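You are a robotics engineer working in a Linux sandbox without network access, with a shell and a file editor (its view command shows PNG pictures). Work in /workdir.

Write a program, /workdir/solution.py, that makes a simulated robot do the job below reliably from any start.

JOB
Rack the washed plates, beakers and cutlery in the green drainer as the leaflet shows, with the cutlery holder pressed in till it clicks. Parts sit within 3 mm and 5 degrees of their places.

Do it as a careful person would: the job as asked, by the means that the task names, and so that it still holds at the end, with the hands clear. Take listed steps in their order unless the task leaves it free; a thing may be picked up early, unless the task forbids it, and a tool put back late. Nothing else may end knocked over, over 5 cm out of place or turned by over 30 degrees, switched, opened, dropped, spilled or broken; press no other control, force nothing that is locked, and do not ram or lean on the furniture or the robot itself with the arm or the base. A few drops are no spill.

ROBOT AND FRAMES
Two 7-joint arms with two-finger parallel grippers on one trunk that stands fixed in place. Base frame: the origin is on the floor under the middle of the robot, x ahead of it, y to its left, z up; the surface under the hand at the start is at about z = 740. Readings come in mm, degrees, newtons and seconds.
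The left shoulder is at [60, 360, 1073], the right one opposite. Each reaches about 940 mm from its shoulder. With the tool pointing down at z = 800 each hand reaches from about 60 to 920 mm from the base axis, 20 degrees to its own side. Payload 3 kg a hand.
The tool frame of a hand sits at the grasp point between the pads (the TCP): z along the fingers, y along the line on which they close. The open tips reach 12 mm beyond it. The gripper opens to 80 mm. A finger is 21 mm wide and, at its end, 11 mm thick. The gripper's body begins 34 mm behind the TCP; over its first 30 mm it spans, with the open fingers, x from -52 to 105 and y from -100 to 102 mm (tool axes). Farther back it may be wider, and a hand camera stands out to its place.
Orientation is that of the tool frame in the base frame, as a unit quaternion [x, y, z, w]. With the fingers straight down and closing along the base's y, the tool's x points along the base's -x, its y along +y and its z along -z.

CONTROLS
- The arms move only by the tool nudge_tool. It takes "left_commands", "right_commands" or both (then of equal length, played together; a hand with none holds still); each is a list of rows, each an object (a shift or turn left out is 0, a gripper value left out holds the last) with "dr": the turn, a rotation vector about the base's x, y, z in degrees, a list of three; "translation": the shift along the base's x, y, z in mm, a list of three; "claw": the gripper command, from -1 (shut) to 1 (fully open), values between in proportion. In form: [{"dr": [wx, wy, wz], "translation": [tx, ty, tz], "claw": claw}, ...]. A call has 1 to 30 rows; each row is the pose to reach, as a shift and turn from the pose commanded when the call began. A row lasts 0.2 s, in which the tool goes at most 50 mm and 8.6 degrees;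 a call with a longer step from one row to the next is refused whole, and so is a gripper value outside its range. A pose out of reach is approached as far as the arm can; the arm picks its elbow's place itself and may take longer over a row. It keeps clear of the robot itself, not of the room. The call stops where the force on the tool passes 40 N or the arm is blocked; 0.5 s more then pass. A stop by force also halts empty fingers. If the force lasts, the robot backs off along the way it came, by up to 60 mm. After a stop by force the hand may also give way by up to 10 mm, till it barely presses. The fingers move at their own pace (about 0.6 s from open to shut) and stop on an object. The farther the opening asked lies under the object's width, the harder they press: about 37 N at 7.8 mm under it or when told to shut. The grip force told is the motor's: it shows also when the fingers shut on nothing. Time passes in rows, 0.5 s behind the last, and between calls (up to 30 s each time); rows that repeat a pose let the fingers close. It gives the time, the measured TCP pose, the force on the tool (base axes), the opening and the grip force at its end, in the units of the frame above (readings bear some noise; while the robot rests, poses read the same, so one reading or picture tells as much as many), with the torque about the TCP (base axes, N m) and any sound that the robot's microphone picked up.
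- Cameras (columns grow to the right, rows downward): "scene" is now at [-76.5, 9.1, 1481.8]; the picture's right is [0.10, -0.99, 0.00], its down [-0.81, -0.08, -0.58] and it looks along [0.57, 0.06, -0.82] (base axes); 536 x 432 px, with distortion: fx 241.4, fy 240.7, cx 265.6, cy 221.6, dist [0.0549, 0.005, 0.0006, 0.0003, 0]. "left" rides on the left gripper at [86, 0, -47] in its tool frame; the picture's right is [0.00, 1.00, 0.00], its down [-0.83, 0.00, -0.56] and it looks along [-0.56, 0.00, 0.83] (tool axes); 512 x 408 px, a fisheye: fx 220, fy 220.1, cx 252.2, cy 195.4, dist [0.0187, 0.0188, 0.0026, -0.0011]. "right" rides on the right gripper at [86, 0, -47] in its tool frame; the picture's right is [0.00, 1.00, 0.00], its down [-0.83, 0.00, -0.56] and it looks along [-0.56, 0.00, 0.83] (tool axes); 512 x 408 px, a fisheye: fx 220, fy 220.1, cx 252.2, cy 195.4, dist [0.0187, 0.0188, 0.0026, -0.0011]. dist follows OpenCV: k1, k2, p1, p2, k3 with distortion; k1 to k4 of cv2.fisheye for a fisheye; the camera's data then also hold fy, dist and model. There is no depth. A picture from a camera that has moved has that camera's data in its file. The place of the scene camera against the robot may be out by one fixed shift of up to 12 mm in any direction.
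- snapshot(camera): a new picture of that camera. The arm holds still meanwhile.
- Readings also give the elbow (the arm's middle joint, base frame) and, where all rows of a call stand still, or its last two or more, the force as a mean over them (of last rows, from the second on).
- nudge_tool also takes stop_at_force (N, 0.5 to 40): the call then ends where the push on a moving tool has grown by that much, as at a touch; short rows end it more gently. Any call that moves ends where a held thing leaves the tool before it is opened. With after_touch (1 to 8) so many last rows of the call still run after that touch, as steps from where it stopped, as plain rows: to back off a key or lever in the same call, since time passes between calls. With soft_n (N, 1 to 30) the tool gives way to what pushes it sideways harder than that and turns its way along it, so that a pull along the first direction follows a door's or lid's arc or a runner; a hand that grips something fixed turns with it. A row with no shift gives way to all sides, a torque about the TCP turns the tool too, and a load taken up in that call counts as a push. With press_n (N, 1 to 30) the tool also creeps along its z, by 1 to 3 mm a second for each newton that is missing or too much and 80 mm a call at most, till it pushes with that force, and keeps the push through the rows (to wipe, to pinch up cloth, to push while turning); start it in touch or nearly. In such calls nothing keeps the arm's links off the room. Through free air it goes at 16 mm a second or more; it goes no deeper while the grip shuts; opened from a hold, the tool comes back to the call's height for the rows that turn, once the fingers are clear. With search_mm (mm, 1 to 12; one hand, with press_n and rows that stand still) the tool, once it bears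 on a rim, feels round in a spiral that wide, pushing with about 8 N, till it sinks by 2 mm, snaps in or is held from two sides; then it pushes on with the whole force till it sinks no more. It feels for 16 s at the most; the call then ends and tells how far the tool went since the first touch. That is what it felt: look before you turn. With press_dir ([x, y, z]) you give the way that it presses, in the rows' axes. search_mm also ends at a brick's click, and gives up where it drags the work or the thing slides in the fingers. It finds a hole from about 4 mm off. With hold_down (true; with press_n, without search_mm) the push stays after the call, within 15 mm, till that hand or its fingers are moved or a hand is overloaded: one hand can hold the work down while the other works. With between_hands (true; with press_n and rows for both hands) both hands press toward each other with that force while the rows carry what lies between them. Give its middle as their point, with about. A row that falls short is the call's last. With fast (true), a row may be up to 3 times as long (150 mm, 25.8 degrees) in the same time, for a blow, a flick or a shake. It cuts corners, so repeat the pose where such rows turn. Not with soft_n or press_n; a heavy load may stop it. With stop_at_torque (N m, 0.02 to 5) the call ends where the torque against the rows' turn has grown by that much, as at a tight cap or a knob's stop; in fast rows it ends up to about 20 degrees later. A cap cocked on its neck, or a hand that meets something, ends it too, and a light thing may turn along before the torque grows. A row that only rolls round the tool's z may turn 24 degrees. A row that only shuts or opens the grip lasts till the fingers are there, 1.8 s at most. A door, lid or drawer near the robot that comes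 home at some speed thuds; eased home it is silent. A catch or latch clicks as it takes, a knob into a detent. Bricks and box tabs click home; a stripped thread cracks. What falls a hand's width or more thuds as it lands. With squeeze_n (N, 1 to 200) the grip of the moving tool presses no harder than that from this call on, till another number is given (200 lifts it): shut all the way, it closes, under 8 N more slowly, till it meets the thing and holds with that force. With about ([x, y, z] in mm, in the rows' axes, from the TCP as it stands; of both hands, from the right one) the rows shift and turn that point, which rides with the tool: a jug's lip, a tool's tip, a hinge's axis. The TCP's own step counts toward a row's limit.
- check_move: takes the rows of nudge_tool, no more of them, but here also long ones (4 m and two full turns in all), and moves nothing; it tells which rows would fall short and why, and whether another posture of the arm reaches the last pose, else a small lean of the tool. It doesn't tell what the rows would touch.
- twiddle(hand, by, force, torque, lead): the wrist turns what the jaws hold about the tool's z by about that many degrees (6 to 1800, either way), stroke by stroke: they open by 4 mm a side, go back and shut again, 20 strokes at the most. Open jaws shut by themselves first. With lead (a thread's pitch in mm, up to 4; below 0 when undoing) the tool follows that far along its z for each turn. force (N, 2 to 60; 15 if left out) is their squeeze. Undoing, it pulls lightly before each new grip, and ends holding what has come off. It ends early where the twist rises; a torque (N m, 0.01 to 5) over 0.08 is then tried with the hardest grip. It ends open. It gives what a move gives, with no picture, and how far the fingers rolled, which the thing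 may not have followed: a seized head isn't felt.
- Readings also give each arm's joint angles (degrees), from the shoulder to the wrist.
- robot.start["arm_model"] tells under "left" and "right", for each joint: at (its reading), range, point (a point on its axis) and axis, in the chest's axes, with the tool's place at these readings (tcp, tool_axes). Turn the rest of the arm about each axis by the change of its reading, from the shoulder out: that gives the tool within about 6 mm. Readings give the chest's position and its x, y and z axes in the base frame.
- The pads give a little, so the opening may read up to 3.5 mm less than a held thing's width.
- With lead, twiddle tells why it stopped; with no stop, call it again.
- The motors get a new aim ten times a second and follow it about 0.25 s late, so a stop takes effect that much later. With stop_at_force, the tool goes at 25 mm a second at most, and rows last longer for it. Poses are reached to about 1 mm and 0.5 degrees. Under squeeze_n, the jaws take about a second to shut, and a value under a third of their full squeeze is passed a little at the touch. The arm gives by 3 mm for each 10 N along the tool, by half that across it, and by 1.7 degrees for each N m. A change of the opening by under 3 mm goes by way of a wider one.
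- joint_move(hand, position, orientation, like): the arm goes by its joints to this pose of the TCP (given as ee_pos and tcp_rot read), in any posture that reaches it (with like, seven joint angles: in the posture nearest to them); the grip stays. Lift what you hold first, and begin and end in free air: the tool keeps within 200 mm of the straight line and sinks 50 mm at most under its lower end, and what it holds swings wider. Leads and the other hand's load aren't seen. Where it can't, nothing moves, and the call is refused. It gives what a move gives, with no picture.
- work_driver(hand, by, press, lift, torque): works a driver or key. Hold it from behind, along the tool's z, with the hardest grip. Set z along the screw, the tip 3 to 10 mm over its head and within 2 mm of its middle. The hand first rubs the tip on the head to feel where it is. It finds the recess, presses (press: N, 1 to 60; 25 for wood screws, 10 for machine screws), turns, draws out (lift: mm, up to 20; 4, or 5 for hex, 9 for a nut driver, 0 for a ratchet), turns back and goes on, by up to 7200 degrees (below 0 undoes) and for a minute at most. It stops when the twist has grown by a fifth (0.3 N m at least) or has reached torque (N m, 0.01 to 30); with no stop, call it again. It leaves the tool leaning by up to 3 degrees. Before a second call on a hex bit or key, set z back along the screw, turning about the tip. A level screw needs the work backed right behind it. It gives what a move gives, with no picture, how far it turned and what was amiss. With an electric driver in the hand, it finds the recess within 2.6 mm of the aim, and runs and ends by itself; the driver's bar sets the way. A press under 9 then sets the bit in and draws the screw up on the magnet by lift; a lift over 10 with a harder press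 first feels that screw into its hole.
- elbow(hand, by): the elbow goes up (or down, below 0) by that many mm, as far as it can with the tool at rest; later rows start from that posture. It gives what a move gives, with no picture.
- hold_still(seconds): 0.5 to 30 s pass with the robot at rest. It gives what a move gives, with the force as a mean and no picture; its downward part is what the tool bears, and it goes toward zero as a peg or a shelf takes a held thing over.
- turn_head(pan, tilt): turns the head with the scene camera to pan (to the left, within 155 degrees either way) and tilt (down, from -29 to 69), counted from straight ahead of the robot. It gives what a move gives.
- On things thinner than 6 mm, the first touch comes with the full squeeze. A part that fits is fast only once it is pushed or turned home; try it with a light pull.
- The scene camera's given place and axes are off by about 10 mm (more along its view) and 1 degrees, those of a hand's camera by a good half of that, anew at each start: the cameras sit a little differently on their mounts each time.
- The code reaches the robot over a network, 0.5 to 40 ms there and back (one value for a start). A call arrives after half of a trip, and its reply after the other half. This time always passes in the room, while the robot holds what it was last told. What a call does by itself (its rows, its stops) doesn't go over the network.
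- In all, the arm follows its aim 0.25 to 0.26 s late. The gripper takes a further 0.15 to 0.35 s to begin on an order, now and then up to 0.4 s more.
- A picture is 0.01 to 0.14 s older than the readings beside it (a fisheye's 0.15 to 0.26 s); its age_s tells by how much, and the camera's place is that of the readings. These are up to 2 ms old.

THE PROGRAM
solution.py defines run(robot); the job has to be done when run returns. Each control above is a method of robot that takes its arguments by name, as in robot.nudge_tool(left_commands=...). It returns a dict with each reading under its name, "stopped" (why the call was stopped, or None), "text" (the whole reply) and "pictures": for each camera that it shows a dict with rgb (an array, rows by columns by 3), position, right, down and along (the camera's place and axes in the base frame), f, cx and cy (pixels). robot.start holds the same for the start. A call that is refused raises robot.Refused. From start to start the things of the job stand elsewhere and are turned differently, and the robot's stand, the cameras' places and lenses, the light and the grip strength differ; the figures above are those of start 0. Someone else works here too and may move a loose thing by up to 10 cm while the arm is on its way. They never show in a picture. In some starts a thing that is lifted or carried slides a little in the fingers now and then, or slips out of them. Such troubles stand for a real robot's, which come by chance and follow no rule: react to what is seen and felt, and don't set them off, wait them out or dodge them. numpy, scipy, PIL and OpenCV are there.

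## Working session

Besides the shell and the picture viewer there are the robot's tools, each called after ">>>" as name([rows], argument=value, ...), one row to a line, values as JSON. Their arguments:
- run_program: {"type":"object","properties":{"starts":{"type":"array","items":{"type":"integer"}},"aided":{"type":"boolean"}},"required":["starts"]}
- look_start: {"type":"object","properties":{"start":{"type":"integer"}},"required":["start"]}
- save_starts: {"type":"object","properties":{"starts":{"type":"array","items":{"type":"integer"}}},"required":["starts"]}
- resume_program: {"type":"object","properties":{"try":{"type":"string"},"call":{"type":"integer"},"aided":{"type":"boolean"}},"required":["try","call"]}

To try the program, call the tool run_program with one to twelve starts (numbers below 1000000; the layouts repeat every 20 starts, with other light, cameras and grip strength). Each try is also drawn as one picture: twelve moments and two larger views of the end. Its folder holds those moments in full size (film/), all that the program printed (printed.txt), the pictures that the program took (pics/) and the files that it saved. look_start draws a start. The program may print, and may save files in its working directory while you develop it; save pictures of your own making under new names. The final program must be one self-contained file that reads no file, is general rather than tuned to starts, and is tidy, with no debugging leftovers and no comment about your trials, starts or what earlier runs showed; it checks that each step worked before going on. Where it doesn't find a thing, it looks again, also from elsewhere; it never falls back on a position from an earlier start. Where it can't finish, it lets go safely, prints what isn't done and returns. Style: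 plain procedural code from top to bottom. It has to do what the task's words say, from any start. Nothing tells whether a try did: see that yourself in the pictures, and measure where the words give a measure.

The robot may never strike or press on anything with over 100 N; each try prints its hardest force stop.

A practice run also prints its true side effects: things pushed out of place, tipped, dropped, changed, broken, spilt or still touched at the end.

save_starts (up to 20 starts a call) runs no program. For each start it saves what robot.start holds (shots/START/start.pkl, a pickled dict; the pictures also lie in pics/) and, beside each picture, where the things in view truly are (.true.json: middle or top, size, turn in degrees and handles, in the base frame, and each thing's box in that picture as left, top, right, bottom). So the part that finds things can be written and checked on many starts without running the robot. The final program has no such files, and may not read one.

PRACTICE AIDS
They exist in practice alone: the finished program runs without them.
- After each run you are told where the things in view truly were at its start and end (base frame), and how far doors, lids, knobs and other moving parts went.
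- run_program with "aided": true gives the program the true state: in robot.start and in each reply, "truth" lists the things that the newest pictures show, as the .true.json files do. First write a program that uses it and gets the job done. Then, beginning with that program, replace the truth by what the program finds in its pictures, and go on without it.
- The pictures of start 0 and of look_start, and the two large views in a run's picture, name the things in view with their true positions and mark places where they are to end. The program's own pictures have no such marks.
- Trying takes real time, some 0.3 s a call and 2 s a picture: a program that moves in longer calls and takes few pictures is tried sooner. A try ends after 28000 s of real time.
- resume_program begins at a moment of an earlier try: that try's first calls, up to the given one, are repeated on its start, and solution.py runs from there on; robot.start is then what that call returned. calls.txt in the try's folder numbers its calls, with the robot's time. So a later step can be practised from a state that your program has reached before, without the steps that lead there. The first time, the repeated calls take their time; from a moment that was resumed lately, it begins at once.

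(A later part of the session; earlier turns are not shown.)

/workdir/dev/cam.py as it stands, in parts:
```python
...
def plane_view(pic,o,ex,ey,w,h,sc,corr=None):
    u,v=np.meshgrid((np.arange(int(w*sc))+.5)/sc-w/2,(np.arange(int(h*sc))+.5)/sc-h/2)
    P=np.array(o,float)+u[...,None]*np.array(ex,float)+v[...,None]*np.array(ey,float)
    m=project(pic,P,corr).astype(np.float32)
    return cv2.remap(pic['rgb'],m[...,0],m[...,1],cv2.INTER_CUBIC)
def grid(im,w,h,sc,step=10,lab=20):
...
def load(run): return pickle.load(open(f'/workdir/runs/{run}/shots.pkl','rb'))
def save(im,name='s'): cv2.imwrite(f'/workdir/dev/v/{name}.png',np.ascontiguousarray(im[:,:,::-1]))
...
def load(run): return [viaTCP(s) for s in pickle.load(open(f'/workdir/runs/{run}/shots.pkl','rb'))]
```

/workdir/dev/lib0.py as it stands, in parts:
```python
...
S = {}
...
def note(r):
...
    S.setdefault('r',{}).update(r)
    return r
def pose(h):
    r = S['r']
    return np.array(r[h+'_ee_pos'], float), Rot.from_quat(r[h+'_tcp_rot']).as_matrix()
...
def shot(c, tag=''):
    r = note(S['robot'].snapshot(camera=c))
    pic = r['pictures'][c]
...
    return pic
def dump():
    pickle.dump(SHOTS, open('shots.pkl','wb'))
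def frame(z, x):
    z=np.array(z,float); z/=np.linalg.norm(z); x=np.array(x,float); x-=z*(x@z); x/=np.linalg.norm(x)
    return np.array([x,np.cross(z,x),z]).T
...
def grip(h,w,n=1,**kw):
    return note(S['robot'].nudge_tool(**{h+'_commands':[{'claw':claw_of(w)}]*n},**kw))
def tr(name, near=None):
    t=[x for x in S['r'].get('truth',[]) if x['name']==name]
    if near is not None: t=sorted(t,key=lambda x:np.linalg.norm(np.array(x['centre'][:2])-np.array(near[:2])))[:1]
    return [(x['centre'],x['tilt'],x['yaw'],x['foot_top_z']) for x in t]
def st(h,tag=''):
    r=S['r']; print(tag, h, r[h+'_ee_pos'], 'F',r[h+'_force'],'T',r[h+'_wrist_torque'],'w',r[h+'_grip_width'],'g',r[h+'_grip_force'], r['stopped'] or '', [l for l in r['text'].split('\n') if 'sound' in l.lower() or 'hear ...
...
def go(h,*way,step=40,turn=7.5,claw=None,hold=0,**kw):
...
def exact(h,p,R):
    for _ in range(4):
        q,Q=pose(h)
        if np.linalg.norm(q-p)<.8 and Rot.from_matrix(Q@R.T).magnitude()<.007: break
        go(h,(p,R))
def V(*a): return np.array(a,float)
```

```bash
cd /workdir; ls; ls dev runs; cat dev/lib0.py
```

```text
dev
pics
runs
shots
solution.py
start0
dev:
calib0.py
calib1.py
calib2.py
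cam.py
last.sh
lib0.py
m1.py
show.py
t1.py
t2.py
t3.py
t4.py
t5.py
t6.py
t7.py
v
x0.npy
x1.npy

runs:
002_start1
003_start0
004_start0
005_start0
006_start0
007_start0
008_start0
009_start0
010_start0
011_start0
012_start0
import numpy as np, cv2, pickle
from scipy.spatial.transform import Rotation as Rot
S = {}
DOWN = np.diag([-1.0, 1.0, -1.0])
def rot(axis, deg):
    a = np.array({'x':[1,0,0],'y':[0,1,0],'z':[0,0,1]}[axis] if isinstance(axis,str) else axis, float)
    return Rot.from_rotvec(a/np.linalg.norm(a)*np.radians(deg)).as_matrix()
def note(r):
    known=('stops so far','clock','left_','right_','chest','head','left joints allow','right joints allow','taken')
    for l in r['text'].split('\n'):
        if l.strip() and not l.startswith(known): print('   >>',l[:170])
    S.setdefault('r',{}).update(r)
    return r
def pose(h):
    r = S['r']
    return np.array(r[h+'_ee_pos'], float), Rot.from_quat(r[h+'_tcp_rot']).as_matrix()
def move(h, p, R=None, claw=None, step=45, turn=8, hold=0, **kw):
    robot = S['robot']
    for _ in range(6):
        p0, R0 = pose(h)
        d = np.array(p, float) - p0
        w = np.zeros(3) if R is None else Rot.from_matrix(R @ R0.T).as_rotvec(degrees=True)
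        n = max(1, int(np.ceil(max(np.linalg.norm(d)/step, np.linalg.norm(w)/turn))))
        rows = [{'translation': list(d*i/n), 'dr': list(w*i/n)} for i in range(1, min(n, 30-hold)+1)]
        rows += [dict(rows[-1]) for _ in range(hold)]
        if claw is not None:
            for row in rows: row['claw'] = claw
        r = note(robot.nudge_tool(**{h+'_commands': rows}, **kw))
        if r['stopped'] or n <= 30-hold: break
    return r
CAM_P = np.array([86,0,-47.])
CAM_R = np.array([[0,1,0],[-.8272,0,-.562],[-.562,0,.8272]]).T
def cam_to(h, c, R, **kw):
    return move(h, np.array(c,float) - R@CAM_P, R, **kw)
SHOTS = []
def shot(c, tag=''):
    r = note(S['robot'].snapshot(camera=c))
    pic = r['pictures'][c]
    SHOTS.append(dict(pic, tag=tag, cam=c, truth=r.get('truth'), rd={k:v for k,v in S['r'].items() if k not in ('pictures','truth')}))
    return pic
def dump():
    pickle.dump(SHOTS, open('shots.pkl','wb'))
def frame(z, x):
    z=np.array(z,float); z/=np.linalg.norm(z); x=np.array(x,float); x-=z*(x@z); x/=np.linalg.norm(x)
    return np.array([x,np.cross(z,x),z]).T
def claw_of(w): return float(np.clip(w/40-1,-1,1))
def grip(h,w,n=1,**kw):
    return note(S['robot'].nudge_tool(**{h+'_commands':[{'claw':claw_of(w)}]*n},**kw))
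def tr(name, near=None):
    t=[x for x in S['r'].get('truth',[]) if x['name']==name]
    if near is not None: t=sorted(t,key=lambda x:np.linalg.norm(np.array(x['centre'][:2])-np.array(near[:2])))[:1]
    return [(x['centre'],x['tilt'],x['yaw'],x['foot_top_z']) for x in t]
def st(h,tag=''):
    r=S['r']; print(tag, h, r[h+'_ee_pos'], 'F',r[h+'_force'],'T',r[h+'_wrist_torque'],'w',r[h+'_grip_width'],'g',r[h+'_grip_force'], r['stopped'] or '', [l for l in r['text'].split('\n') if 'sound' in l.lower() or 'heard' in l.lower()] or '')
def check(h, poses):
    p0,R0=pose(h)
    rows=[{'translation':list(np.array(p,float)-p0),'dr':list(Rot.from_matrix(R@R0.T).as_rotvec(degrees=True))} for p,R in poses]
    return S['robot'].check_move(**{h+'_commands':rows})
def view_R(az, el):
    """camera looks toward azimuth az (deg, 0=+x), el below the horizon (90 = straight down); camera on the near side of the hand"""
    return rot('z',az)@rot('y',el-55.8)@DOWN
def look(h, target, az, el, dist, tag=''):
    R=view_R(az,el); c=np.array(target,float)-dist*(R@CAM_R[:,2])
    cam_to(h,c,R,hold=2); return shot(h,tag or f'{az} {el} {dist}')
def split(R):
    z=R[:,2]; ax=np.cross([0,0,-1],z); s=np.linalg.norm(ax)
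    t=ax/(s+1e-12)*np.arctan2(s,-z[2])
    Y=Rot.from_rotvec(-t).as_matrix()@R@DOWN.T
    return t,np.degrees(np.arctan2(Y[1,0],Y[0,0]))
def yaw_in_range(h,p,yaw):
    sg=1 if h=='left' else -1
    mid=np.degrees(np.arctan2(p[1]-360*sg,p[0]-60))-45*sg
    return mid+(yaw-mid+180)%360-180
def path(h,way,step,turn):
    p0,R0=pose(h); t,y=split(R0); keys=[np.r_[p0,t,yaw_in_range(h,p0,y)]]
    for p,R in way:
        t,y=split(R); keys.append(np.r_[p,t,yaw_in_range(h,p,y)])
    keys=np.array(keys); d=np.diff(keys,axis=0)
    cost=np.maximum(np.linalg.norm(d[:,:3],axis=1)/step,np.hypot(np.degrees(np.linalg.norm(d[:,3:6],axis=1)),d[:,6])/turn)+1e-6
    s=np.r_[0,np.cumsum(cost)]; n=int(np.ceil(s[-1]))+(2 if s[-1]>1 else 0)
    v=np.minimum(1,np.minimum(np.arange(n)+1,n-np.arange(n))/2); u=np.cumsum(v)/v.sum()*s[-1]
    k=np.stack([np.interp(u,s,keys[:,j]) for j in range(7)],1)
    return [(q[:3],Rot.from_rotvec(q[3:6]).as_matrix()@rot('z',q[6])@DOWN) for q in k]
def go(h,*way,step=40,turn=7.5,claw=None,hold=0,**kw):
    P=path(h,way,step,turn); P+=[P[-1]]*hold
    n=int(np.ceil(len(P)/np.ceil(len(P)/22)))
    for i in range(0,len(P),n):
        p0,R0=pose(h)
        rows=[{'translation':list(p-p0),'dr':list(Rot.from_matrix(R@R0.T).as_rotvec(degrees=True))} for p,R in P[i:i+n]]
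        if claw is not None:
            for row in rows: row['claw']=claw_of(claw)
        r=note(S['robot'].nudge_tool(**{h+'_commands':rows},**kw))
        if r['stopped']: break
    return r
def exact(h,p,R):
    for _ in range(4):
        q,Q=pose(h)
        if np.linalg.norm(q-p)<.8 and Rot.from_matrix(Q@R.T).magnitude()<.007: break
        go(h,(p,R))
def V(*a): return np.array(a,float)
```

```bash
cd /workdir; cat dev/t6.py; echo ------; cat dev/t7.py; echo ------; cat dev/cam.py; echo -----; cat dev/show.py; cat dev/last.sh
```

```text
def run(robot):
    S['robot']=robot; note(robot.start)
    D=V(405,25,0); h='left'
    go('right',(V(450,-330,1050),DOWN))
    for i,(c,az) in enumerate([((495,295),90),((561,502),90),((315,295),20),((322,549),60)]):
        R=rot('z',az-90)@DOWN; u=R[:,1]; g=V(*c,768)+59*u
        go(h,(g+[0,0,200],R),claw=44); go(h,(g+[0,0,30],R)); exact(h,g+[0,0,25],R); go(h,(g,R),step=10)
        grip(h,0,squeeze_n=15); st(h,'shut')
        go(h,(g+[0,0,60]-10*u,R),(g+[0,0,110]-35*u,R),(g+[0,0,160]-45*u,R),step=15)
        grip(h,0,squeeze_n=200); st(h,'hard'); 
        shot(h,'held'); p,Rn=pose(h); t=tr('small plate',p)[0]; print(t, Rn.T@(t[0]-p))
        Rp=rot('x',21)@DOWN; ch=V(0,-15.3,60.5)
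        slot=D+[0,134.5-34.4*i,843]; top=slot-Rp@ch
        go(h,(V(*p[:2],1060),R),(V(top[0],top[1]+6,1060),Rp))
        go(h,(top+[0,6,80],Rp)); exact(h,top+[0,6,80],Rp); shot(h,'over'); print(tr('small plate',slot))
        go(h,(top+[0,6,55],Rp),(top+[0,0,40],Rp),step=10,stop_at_force=4); st(h,'in')
        go(h,(top+[0,0,-10],Rp),step=5,stop_at_force=3); st(h,'down'); shot(h,'down'); print(tr('small plate',slot))
        grip(h,22); p,_=pose(h); go(h,(p-40*Rp[:,2],Rp),(p+[0,-10,120],Rp)); shot(h,'left'); print(tr('small plate',slot))
    go(h,(V(450,350,1050),DOWN))
    h='right'
    for c,ax,px in [((581,-156,791),V(0,0,1),73),((615,-359,781),V(0,0,1),0),((358,-415,787),V(0,-np.sin(.262),np.cos(.262)),-73)]:
        R=frame(-ax,[0,-1,0]); g=V(*c)+ax*33
        go(h,(g+ax*120,R),claw=70); go(h,(g+ax*40,R)); exact(h,g+ax*35,R); go(h,(g,R),step=10)
        grip(h,0,squeeze_n=200); st(h,'shut')
        R2=frame([0,0,-1],[0,-1,0]); peg=D+[px,-50,0]
        go(h,(g+[0,0,130],R),(peg+[0,0,950],R2)); exact(h,peg+[0,0,920],R2); shot(h,'held'); p,_=pose(h); print(tr('beaker',p),p)
        go(h,(peg+[0,0,835],R2),step=5,stop_at_force=3); st(h,'down')
        grip(h,58); go(h,(peg+[0,0,960],R2)); shot(h,'left'); print(tr('beaker',peg))
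    dump()
------
def run(robot):
    S['robot']=robot; note(robot.start)
    D=V(405,25,0); h='right'
    go('left',(V(450,330,1050),DOWN))
    R=frame([0,0,-1],[0,-1,0]); R=rot('z',0.7)@R; g=V(465.3,-240,821)
    go(h,(g+[0,0,150],R),claw=60); go(h,(g+[0,0,30],R)); exact(h,g+[0,0,25],R); go(h,(g,R),step=10); shot(h,'at')
    grip(h,0,squeeze_n=200); st(h,'shut')
    s=D+[0,-132.4,841]
    go(h,(g+[0,0,70],R),(s+[0,-20,60],DOWN)); go(h,(s+[0,0,25],DOWN)); exact(h,s+[0,0,18],DOWN); shot(h,'held'); print(tr('cutlery holder'),pose(h)[0])
    go(h,(s+[0,0,-4],DOWN),step=2,stop_at_force=4); st(h,'down'); shot(h,'down'); print(tr('cutlery holder'))
    r=note(robot.nudge_tool(right_commands=[{}]*5,press_n=25,search_mm=5)); st(h,'press'); shot(h,'pressed'); print(tr('cutlery holder'))
    grip(h,50); go(h,(s+[0,0,100],DOWN)); shot(h,'left'); print(tr('cutlery holder'))
    go(h,(V(450,-450,1000),DOWN))
    for name,c,L,zh,cx in [('rice spoon',(390,-255),150,759,44.5),('rice spoon',(333,-255),150,759,-44.5),('small ladle',(270,-273),185,770,0)]:
        a=V(0,-1,0); n=V(0,0,1); R=frame(-n,-a); back=L/2-22
        g=V(*c,max(zh+2,763.5))
        h='left'
        go(h,(V(*g[:2],1050),R),claw=30); go(h,(g+[0,0,40],R)); exact(h,g+[0,0,20],R); go(h,(g,R),step=4,stop_at_force=3); st(h,'at'); shot(h,'at')
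        grip(h,0,squeeze_n=200); st(h,'shut')
        a=V(0,-1,1)/2**.5; n=V(0,1,1)/2**.5; R1=frame(-n,-a); H=D+[30,-270,900]
        go(h,(g+[0,0,80],R),(H,R1)); exact(h,H,R1); shot(h,'held'); print(tr(name,H),H)
        R2=frame(-a,np.cross(a,n)); b=H+a*(back+4)-n*(3 if L<160 else 8)
        h='right'
        go(h,(b+a*90,R2),claw=45); go(h,(b+a*30,R2)); shot(h,'before'); go(h,(b,R2),step=8); exact(h,b,R2); st(h,'at'); shot(h,'at')
        grip(h,0,squeeze_n=200); st(h,'shut'); st('left','shut')
        grip('left',30); go('left',(H+n*70,R1),step=15); shot('left','given'); shot(h,'taken'); p,Q=pose(h); t=tr(name,p)[0]; print(t,Q.T@(t[0]-p))
        go('left',(V(450,200,1080),DOWN))
        top=D+[cx,-132.4,845+L-18]
        go(h,(top+[0,-60,30],DOWN),(top+[0,0,20],DOWN)); exact(h,top+[0,0,12],DOWN); shot(h,'over'); print(tr(name,top))
        go(h,(top+[0,0,-80],DOWN),step=5,stop_at_force=2); st(h,'down'); shot(h,'down'); print(tr(name,top))
        grip(h,36); go(h,(top+[0,0,10],DOWN),step=15); shot(h,'left'); print(tr(name,top))
        go(h,(V(450,-480,1050),DOWN))
    dump()
------
import numpy as np, cv2, pickle
from scipy.spatial.transform import Rotation as Rot
def camR(pic):
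    R=np.array([pic['right'],pic['down'],pic['along']],float).T
    u,_,vt=np.linalg.svd(R); return u@vt
def campose(pic,corr=None):
    R=camR(pic); c=np.array(pic['position'],float)
    if corr is not None:
        c=c+R@corr[:3]; R=R@Rot.from_rotvec(np.radians(corr[3:6])).as_matrix()
    return c,R
def project(pic,P,corr=None):
    c,R=campose(pic,corr); q=(np.asarray(P,float)-c)@R
    k=pic['dist']
    if pic['model']=='fisheye':
        r=np.hypot(q[...,0],q[...,1])+1e-9; t=np.arctan2(r,q[...,2]); t2=t*t
        d=t*(1+t2*(k[0]+t2*(k[1]+t2*(k[2]+t2*k[3]))))/r
        x,y=q[...,0]*d,q[...,1]*d
    else:
        a,b=q[...,0]/q[...,2],q[...,1]/q[...,2]; r2=a*a+b*b
        d=1+r2*(k[0]+r2*(k[1]+r2*k[4]))
        x=a*d+2*k[2]*a*b+k[3]*(r2+2*a*a); y=b*d+k[2]*(r2+2*b*b)+2*k[3]*a*b
    return np.stack([pic['cx']+pic['f']*x,pic['cy']+pic['fy']*y],-1)
def rays(pic,uv,corr=None):
    c,R=campose(pic,corr); uv=np.asarray(uv,float); k=pic['dist']
    x=(uv[...,0]-pic['cx'])/pic['f']; y=(uv[...,1]-pic['cy'])/pic['fy']; rd=np.hypot(x,y)+1e-9
    t=rd.copy()
    if pic['model']=='fisheye':
        for _ in range(12):
            t2=t*t; t=rd/(1+t2*(k[0]+t2*(k[1]+t2*(k[2]+t2*k[3]))))
        q=np.stack([np.sin(t)*x/rd,np.sin(t)*y/rd,np.cos(t)],-1)
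    else:
        for _ in range(12): t=rd/(1+t*t*(k[0]+k[1]*t*t))
        q=np.stack([t*x/rd,t*y/rd,np.ones_like(t)],-1); q/=np.linalg.norm(q,axis=-1,keepdims=True)
    return c,q@R.T
def plane_view(pic,o,ex,ey,w,h,sc,corr=None):
    u,v=np.meshgrid((np.arange(int(w*sc))+.5)/sc-w/2,(np.arange(int(h*sc))+.5)/sc-h/2)
    P=np.array(o,float)+u[...,None]*np.array(ex,float)+v[...,None]*np.array(ey,float)
    m=project(pic,P,corr).astype(np.float32)
    return cv2.remap(pic['rgb'],m[...,0],m[...,1],cv2.INTER_CUBIC)
def grid(im,w,h,sc,step=10,lab=20):
    im=im.copy(); ov=im.copy()
    for g in np.arange(-(w//2//step)*step,w/2+.1,step):
        x=int(round((g+w/2)*sc-.5)); cv2.line(ov,(x,0),(x,im.shape[0]),(255,255,255) if g%50 else (255,0,0),1)
    for g in np.arange(-(h//2//step)*step,h/2+.1,step):
        y=int(round((g+h/2)*sc-.5)); cv2.line(ov,(0,y),(im.shape[1],y),(255,255,255) if g%50 else (255,0,0),1)
    im=cv2.addWeighted(im,.72,ov,.28,0)
    for g in np.arange(-(w//2//lab)*lab,w/2+.1,lab): cv2.putText(im,str(int(g)),(int((g+w/2)*sc)-10,12),0,.4,(255,255,0),1)
    for g in np.arange(-(h//2//lab)*lab,h/2+.1,lab): cv2.putText(im,str(int(g)),(2,int((g+h/2)*sc)+4),0,.4,(255,255,0),1)
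    return im
def load(run): return pickle.load(open(f'/workdir/runs/{run}/shots.pkl','rb'))
def save(im,name='s'): cv2.imwrite(f'/workdir/dev/v/{name}.png',np.ascontiguousarray(im[:,:,::-1]))
CR=np.array([[0,1,0],[-.8272,0,-.562],[-.562,0,.8272]]).T
def tool(s,h=None):
    h=h or s['cam']; return np.array(s['rd'][h+'_ee_pos']), Rot.from_quat(s['rd'][h+'_tcp_rot']).as_matrix()
def viaTCP(s):
    if s['cam']=='scene': return s
    p,R=tool(s); M=R@CR
    return dict(s,position=p+R@[86,0,-47],right=M[:,0],down=M[:,1],along=M[:,2])
def load(run): return [viaTCP(s) for s in pickle.load(open(f'/workdir/runs/{run}/shots.pkl','rb'))]
-----
import sys, pickle, numpy as np, cv2
def tile(ims, cols):
    ims=list(ims)
    while len(ims)%cols: ims.append(np.zeros_like(ims[0]))
    return np.vstack([np.hstack(ims[i:i+cols]) for i in range(0,len(ims),cols)])
if __name__=='__main__':
    sh=pickle.load(open(sys.argv[1]+'/shots.pkl','rb'))
    idx=[int(x) for x in sys.argv[2].split(',')] if sys.argv[2]!='all' else range(len(sh)); sc=float(sys.argv[3]); cols=int(sys.argv[4]); flip=len(sys.argv)>5
    ims=[]
    for i in idx:
        im=sh[i]['rgb']
        if flip: im=im[::-1,::-1]
        im=cv2.resize(im,(int(512*sc),int(408*sc)),interpolation=cv2.INTER_CUBIC)
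        cv2.putText(im,f"{i} {sh[i]['tag']}",(5,18),0,0.55,(255,255,0),2)
        ims.append(im)
    cv2.imwrite('dev/v/s.png',tile(ims,cols)[:,:,::-1])
#!/bin/bash
d=$(ls -d /workdir/runs/* | tail -1); echo $d; cat $d/printed.txt
```

View /workdir/start0/pics/000_scene.png

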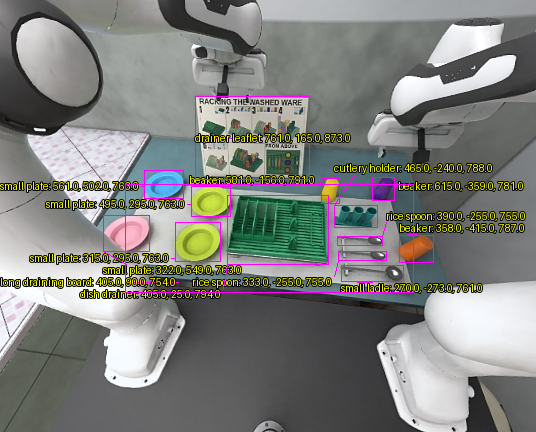

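```bash
cd /workdir; cat dev/calib2.py; ls shots/0 shots/0/pics; python -c "
import json;d=json.load(open('shots/0/pics/000_scene.true.json'));print(json.dumps(d)[:3000])"; cat runs/012_start0/printed.txt | tail -30
```

```text
exec(open('calib1.py').read().split('for reach in')[0])
x=np.load('x1.npy')
obs=[find(sh[v],*unpack(x,sh[v]),3) for v in views]
def viaTCP(s):
    h=s['cam']; p=np.array(s['rd'][h+'_ee_pos']); R=Rot.from_quat(s['rd'][h+'_tcp_rot']).as_matrix()
    CR=np.array([[0,1,0],[-.8272,0,-.562],[-.562,0,.8272]]).T; M=R@CR
    return dict(s,position=p+R@[86,0,-47],right=M[:,0],down=M[:,1],along=M[:,2])
for mode in ('cam','tcp','intr','tcp+intr'):
    S=[viaTCP(s) if 'tcp' in mode else s for s in sh]
    def res(y):
        out=[]; x=y[:26]
        for v,(q,n,ok) in zip(views,obs):
            s=S[v]
            if 'intr' in mode:
                k=y[26:30] if s['cam']=='right' else y[30:34]
                s=dict(s,f=s['f']+k[0],fy=s['fy']+k[0],cx=s['cx']+k[1],cy=s['cy']+k[2],dist=np.array(s['dist'])+[k[3]/100,0,0,0])
            P,T,K,c=unpack(x,s); dist=np.linalg.norm(P-s['position'],axis=1)
            r=((project(s,P,c)-q)*n).sum(1)+(K==0)*(x[21]*230/dist+x[22])
            out.append(r[ok])
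        return np.concatenate(out+[y[26:]*1e-3])
    o=least_squares(res,np.r_[x,np.zeros(8)],loss='cauchy',f_scale=.4); y=o.x
    print(mode,o.cost,np.median(np.abs(o.fun)));print(y[:6],y[6:12],y[12:15]);print(y[15:26],y[26:])
shots/0:
pics
start.pkl

shots/0/pics:
000_left.json
000_left.png
000_left.true.json
000_right.json
000_right.png
000_right.true.json
000_scene.json
000_scene.png
000_scene.true.json
{"time_s": 0.0, "things": [{"name": "small plate", "centre": [315.0, 295.0, 763.0], "size": [150.0, 150.0, 26.0], "yaw": -90.0, "tilt": 0, "foot_top_z": [750.0, 776.0], "box": [175, 222, 220, 261]}, {"name": "small plate", "centre": [561.0, 502.0, 763.0], "size": [150.0, 150.0, 26.0], "yaw": 109.0, "tilt": 0, "foot_top_z": [750.0, 776.0], "box": [144, 170, 183, 198]}, {"name": "small plate", "centre": [495.0, 295.0, 763.0], "size": [150.0, 150.0, 26.0], "yaw": -90.0, "tilt": 0, "foot_top_z": [750.0, 776.0], "box": [191, 186, 230, 216]}, {"name": "small plate", "centre": [322.0, 549.0, 763.0], "size": [150.0, 150.0, 26.0], "yaw": -2.0, "tilt": 0, "foot_top_z": [750.0, 776.0], "box": [103, 215, 149, 251]}, {"name": "beaker", "centre": [358.0, -415.0, 787.0], "size": [58.0, 57.0, 82.0], "yaw": 136.0, "tilt": 15, "foot_top_z": [737.0, 837.0], "box": [399, 235, 433, 262]}, {"name": "beaker", "centre": [615.0, -359.0, 781.0], "size": [58.0, 57.0, 82.0], "yaw": 126.0, "tilt": 0, "foot_top_z": [740.0, 822.0], "box": [372, 177, 394, 200]}, {"name": "beaker", "centre": [581.0, -156.0, 791.0], "size": [58.0, 57.0, 82.0], "yaw": 21.0, "tilt": 0, "foot_top_z": [750.0, 832.0], "box": [321, 178, 339, 203]}, {"name": "rice spoon", "centre": [390.0, -255.0, 755.0], "size": [10.0, 33.0, 150.0], "yaw": 27.0, "tilt": 90, "foot_top_z": [750.0, 760.0], "box": [337, 236, 382, 245]}, {"name":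 "rice spoon", "centre": [333.0, -255.0, 755.0], "size": [10.0, 33.0, 150.0], "yaw": 27.0, "tilt": 90, "foot_top_z": [750.0, 760.0], "box": [338, 251, 386, 260]}, {"name": "small ladle", "centre": [270.0, -273.0, 761.0], "size": [21.0, 48.0, 185.0], "yaw": 101.0, "tilt": 90, "foot_top_z": [750.0, 771.0], "box": [341, 265, 403, 281]}, {"name": "cutlery holder", "centre": [465.0, -240.0, 788.0], "size": [34.0, 128.0, 75.0], "yaw": -179.0, "tilt": 0, "foot_top_z": [750.0, 825.0], "box": [334, 205, 377, 227]}, {"name": "drainer leaflet", "centre": [761.0, 165.0, 873.0], "size": [420.0, 193.0, 265.0], "yaw": -86.0, "tilt": 0, "foot_top_z": [740.0, 1005.0], "box": [195, 96, 309, 179]}, {"name": "dish drainer", "centre": [405.0, 25.0, 794.0], "size": [330.0, 240.0, 88.0], "yaw": -90.0, "tilt": 0, "foot_top_z": [750.0, 838.0], "box": [227, 195, 328, 264]}, {"name": "long draining board", "centre": [405.0, 90.0, 754.0], "size": [970.0, 360.0, 29.0], "yaw": -90.0, "tilt": 0, "foot_top_z": [740.0, 769.0], "box": [125, 184, 413, 292]}]}
   >> the right tool went since the first touch: [0.4, 2.9, -6.2]
   >> heard: snap
   >> stopped in row 5 (right hand): it sank and bears again, or is held from two sides; the commanded pose is now t
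press right [405.9, -104.9, 839.0] F [-1.3, -0.7, 0.9] T [-0.09, -0.06, 0.03] w 31.2 g 37.6 stopped in row 5 (ri ['heard: snap']
[([405.0, -106.0, 808.0], 2, 90.0, [770.0, 846.0])]
[([405.0, -106.0, 808.0], 2, 90.0, [770.0, 846.0])]
   >> left hand out of reach, approached as far as the arm can: row 16 (row 16: the arm would meet the other arm; sh
   >> left hand out of reach, approached as far as the arm can: row 2 (row 2: the arm would meet the other arm; shor
   >> left hand out of reach, approached as far as the arm can: row 1 (row 1: the arm would meet the other arm; shor
   >> left hand out of reach, approached as far as the arm can: row 1 (row 1: the arm would meet the other arm; shor
   >> left hand out of reach, approached as far as the arm can: row 1 (row 1: the arm would meet the other arm; shor
   >> left hand out of reach, approached as far as the arm can: row 1 (row 1: the arm would meet the other arm; shor
   >> left hand out of reach, approached as far as the arm can: row 3 (row 3: the arm would meet the other arm; shor
Traceback (most recent call last):
  File "solution.py", line 118, in run
    go(h,(V(*g[:2],1050),R),claw=30); go(h,(g+[0,0,40],R)); exact(h,g+[0,0,20],R); go(h,(g,R),step=4,stop_at_force=3); st(h,'at'); shot(h,'at')
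                                                                                   ~~^^^^^^^^^^^^^^^^^^^^^^^^^^^^^^^^
  File "solution.py", line 92, in go
    r=note(S['robot'].nudge_tool(**{h+'_commands':rows},**kw))
           ~~~~~~~~~~~~~~~~~~~~~^^^^^^^^^^^^^^^^^^^^^^^^^^^^^
Refused: row 1 steps farther than a row can; nothing moved
```

```bash
cd /workdir; python - <<'E'
import json,numpy as np
for s in range(20):
    T={}
    for c in ('scene','left','right'):
        for t in json.load(open(f'shots/{s}/pics/000_{c}.true.json'))['things']:
            T[(t['name'],tuple(t['centre']))]=t
    T=list(T.values())
    g=lambda n:[t for t in T if t['name']==n]
    d=g('dish drainer')[0]['centre']
    f=lambda t:f"({t['centre'][0]:.0f},{t['centre'][1]:.0f}"+(f",t{t['tilt']}" if t['tilt'] else '')+')'
    print(s,'D',d[:2],'P',' '.join(f(t) for t in g('small plate')),'B',' '.join(f(t) for t in g('beaker')),'H',' '.join(f(t)+str(int(t['yaw'])) for t in g('cutlery holder')),'L',g('drainer leaflet')[0]['centre'][:2])
E
cat runs/012_start0/calls.txt | head -40
```

```text
0 D [405.0, 25.0] P (315,295) (561,502) (495,295) (322,549) B (358,-415,t15) (615,-359) (581,-156) H (465,-240)-179 L [761.0, 165.0]
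1 D [505.0, 25.0] P (415,295) (676,488) (626,312) (457,523) B (735,-205) (561,-283) (708,8,t14) H (492,-367)-88 L [862.0, 156.0]
2 D [455.0, 75.0] P (365,345) (561,574) (545,345) (354,584) B (455,-411,t94) (664,-301) (658,-107,t14) H (541,-213)119 L [755.0, 190.0]
3 D [455.0, 75.0] P (365,345) (568,561) (545,345) (365,525) B (572,-389) (679,-331) (692,-124) H (513,-220)0 L [776.0, 173.0]
4 D [455.0, 25.0] P (361,325) (617,509) (594,281) (337,553) B (484,-424) (394,-428) (677,-356) H (595,-215)-74 L [795.0, 125.0]
5 D [455.0, -75.0] P (345,206) (587,368) (545,195) (327,409) B (675,-88,t80) (508,-321) (681,-388) H (520,-471)-13 L [813.0, 60.0]
6 D [455.0, 75.0] P (365,345) (599,573) (545,345) (360,621) B (686,-333,t94) (443,-399,t94) (685,-141) H (554,-270)170 L [805.0, 167.0]
7 D [505.0, -75.0] P (415,195) (665,439) (595,195) (409,404) B (668,-537) (728,-395) (570,-464) H (454,-529)-82 L [827.0, 91.0]
8 D [405.0, 125.0] P (315,395) (511,660) (536,429) (315,575) B (512,-117) (618,-115) (444,-276) H (587,-344)86 L [748.0, 198.0]
9 D [505.0, -25.0] P (401,294) (622,506) (607,280) (380,512) B (620,-483) (734,-272) (736,-358) H (593,-311)106 L [836.0, 105.0]
10 D [405.0, 75.0] P (272,347) (567,541) (495,345) (338,545) B (399,-373,t12) (561,-369,t13) (629,-155) H (517,-174)-16 L [705.0, 133.0]
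11 D [505.0, 25.0] P (383,304) (590,512) (647,319) (379,531) B (729,-379) (597,-418,t14) (515,-415,t15) H (701,-223,t8)129 L [854.0, 118.0]
12 D [505.0, 75.0] P (415,345) (680,568) (595,345) (389,556) B (711,-313,t13) (531,-375) (705,-84,t15) H (563,-220)0 L [852.0, 133.0]
13 D [505.0, 75.0] P (415,345) (641,571) (595,345) (401,607) B (675,-220) (572,-240) (675,-68) H (454,-417,t91)69 L [843.0, 152.0]
14 D [455.0, 75.0] P (365,345) (598,590) (545,345) (389,542) B (593,-220) (660,-371) (677,-152) H (513,-220)0 L [784.0, 154.0]
15 D [455.0, 25.0] P (333,307) (615,506) (545,295) (352,544) B (673,-288) (454,-422,t12) (540,-448) H (657,-416)1 L [763.0, 107.0]
16 D [505.0, -75.0] P (415,195) (674,389) (595,195) (460,434) B (715,-443) (545,-532) (738,-284) H (606,-370)108 L [847.0, 57.0]
17 D [505.0, 25.0] P (403,283) (595,475) (595,295) (399,510) B (705,-37,t15) (641,-386) (733,-154,t94) H (484,-465,t91)68 L [866.0, 95.0]
18 D [455.0, 75.0] P (365,345) (545,525) (602,353) (365,525) B (585,-403) (686,-232) (678,58,t53) H (565,-288)-130 L [793.0, 84.0]
19 D [405.0, 25.0] P (270,330) (537,562) (523,305) (281,539) B (465,-437) (641,-342,t94) (583,78) H (461,-305)4 L [749.0, 27.0]
1 2.2 s nudge_tool
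2 5.7 s nudge_tool
3 7.3 s nudge_tool
4 8.0 s nudge_tool
5 8.7 s nudge_tool
6 9.5 s nudge_tool
7 10.2 s nudge_tool
8 11.8 s nudge_tool
9 11.8 s snapshot
10 13.4 s nudge_tool
11 17.2 s nudge_tool
12 18.5 s nudge_tool
13 19.3 s nudge_tool
14 20.0 s nudge_tool
15 20.0 s snapshot
16 22.5 s nudge_tool
17 22.5 s snapshot
18 29.5 s nudge_tool
19 29.5 s snapshot
20 30.5 s nudge_tool
21 32.0 s nudge_tool
22 32.1 s snapshot
23 34.8 s nudge_tool
24 38.6 s nudge_tool
25 39.5 s nudge_tool
26 40.2 s nudge_tool
27 41.0 s nudge_tool
28 41.7 s nudge_tool
29 42.5 s nudge_tool
30 43.6 s nudge_tool
```

```bash
cd /workdir/dev; python - <<'E'
from cam import *
sh=load('009_start0')
for i,s in enumerate(sh): print(i,s['cam'],s['tag'],np.round(s['position']),np.round(s['along'],2))
E
```

```text
0 right 0 90 270 [ 405.   24. 1045.] [ 0. -0. -1.]
1 right -60 80 270 [ 380.   67. 1042.] [ 0.09 -0.15 -0.98]
2 right 0 60 280 [ 266.   25. 1017.] [ 0.5  -0.   -0.87]
3 right 60 80 270 [ 382.  -16. 1041.] [ 0.09  0.15 -0.98]
4 right 100 60 280 [ 429. -113. 1017.] [-0.09  0.49 -0.87]
5 right socket [ 406. -174.  901.] [-0.    0.43 -0.9 ]
6 right socket [ 359. -153.  900.] [ 0.3   0.3  -0.91]
7 right socket [ 370. -110.  881.] [ 0.57  0.   -0.82]
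8 right socket [ 405. -111.  905.] [ 0.  0. -1.]
9 right via [ 413. -242. 1041.] [ 0.34  0.   -0.94]
10 right holder [ 359. -239.  897.] [ 0.71 -0.   -0.71]
11 right holder [ 466. -239.  949.] [ 0.  0. -1.]
12 right cutlery [ 339. -260.  962.] [-0. -0. -1.]
13 right cutlery [ 312. -346.  933.] [ 0.25  0.43 -0.87]
14 left 0 90 270 [ 405.   24. 1043.] [ 0.  0. -1.]
15 left 60 80 270 [ 382.  -13. 1042.] [ 0.09  0.15 -0.99]
16 left 0 60 280 [ 266.   24. 1017.] [ 0.5   0.   -0.86]
17 left -60 80 270 [ 382.   65. 1042.] [ 0.09 -0.15 -0.99]
18 left -100 60 280 [ 428.  163. 1018.] [-0.09 -0.49 -0.87]
19 left slots [320. 100. 947.] [ 0.5  -0.   -0.86]
20 left slots [405. 100. 969.] [ 0. -0. -1.]
21 left plate [495. 295. 971.] [-0.  0. -1.]
22 left plate [376. 294. 889.] [ 0.7   0.   -0.71]
```

```bash
cd /workdir/dev; python - <<'E'
from cam import *
sh=load('009_start0')
corr=np.array([-0.07,-2.56,11,.21,-.08,-.05])
a=plane_view(sh[12],[330,-270,759],[0,-1,0],[-1,0,0],220,180,3.2,corr); a=grid(a,220,180,3.2)
b=cv2.resize(sh[13]['rgb'][40:300,110:400],None,fx=576/260,fy=576/260,interpolation=cv2.INTER_CUBIC)[:576]
save(np.hstack([a,b]))
E
```

```text
(no output)
```

View /workdir/dev/v/s.png

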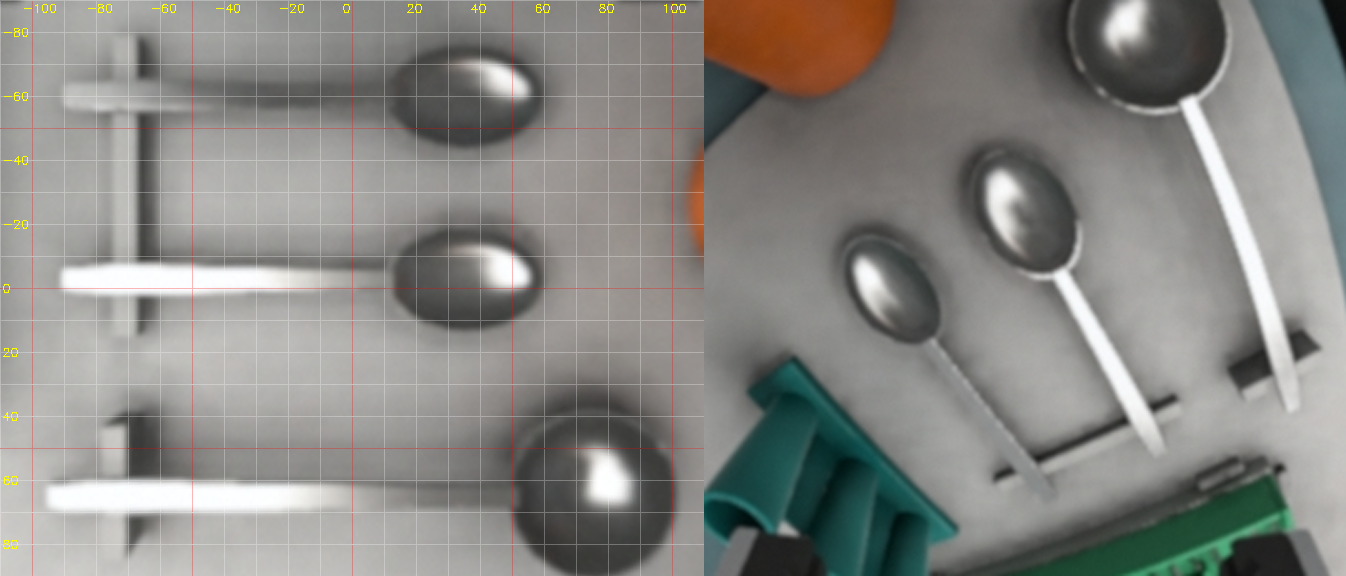

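```bash
cd /workdir
cat > dev/t8.py <<'E'
def run(robot):
    S['robot']=robot; note(robot.start); note(robot.hold_still(seconds=.5))
    D=V(405,25,0)
    h='right'; o='left'
    for name,c,z,sq,cx in [('rice spoon',(390,-306),763.5,2,44.5),('rice spoon',(333,-306),763.5,5,-44.5)]:
        R=frame([0,0,-1],[0,-1,0]); g=V(*c,z)
        go(h,(V(*c,1000),R),claw=42); go(h,(g+[0,0,40],R)); exact(h,g+[0,0,25],R); go(h,(g,R),step=4,stop_at_force=3); st(h,'at'); shot(h,'at')
        grip(h,0,squeeze_n=sq); st(h,'shut')
        for dz,dy in [(30,4),(70,20),(110,60),(160,60)]:
            go(h,(g+[0,dy,dz],R),step=12); st(h,'up'); shot(h,'up%d'%dz); p,Q=pose(h); t=tr(name,p+[0,30,-30])[0]; print(t,np.round(t[0]-p,1))
        grip(h,0,squeeze_n=200); st(h,'hard'); shot(h,'hard'); p,Q=pose(h); t=tr(name,p+[0,30,-30])[0]; print(t,np.round(t[0]-p,1))
        top=D+[cx,-131,846+126]
        go(h,(V(*p[:2],1010),R),(top+[0,0,30],R)); exact(h,top+[0,0,12],R); shot(h,'over'); print(tr(name,top))
        go(h,(top+[0,0,-64],R),step=5,stop_at_force=2); st(h,'down'); shot(h,'down'); print(tr(name,top))
        grip(h,44); go(h,(top+[0,0,20],R),step=15); shot(h,'left'); print(tr(name,top))
    dump()
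E
cat dev/lib0.py dev/t8.py > solution.py
```

```text
(no output)
```

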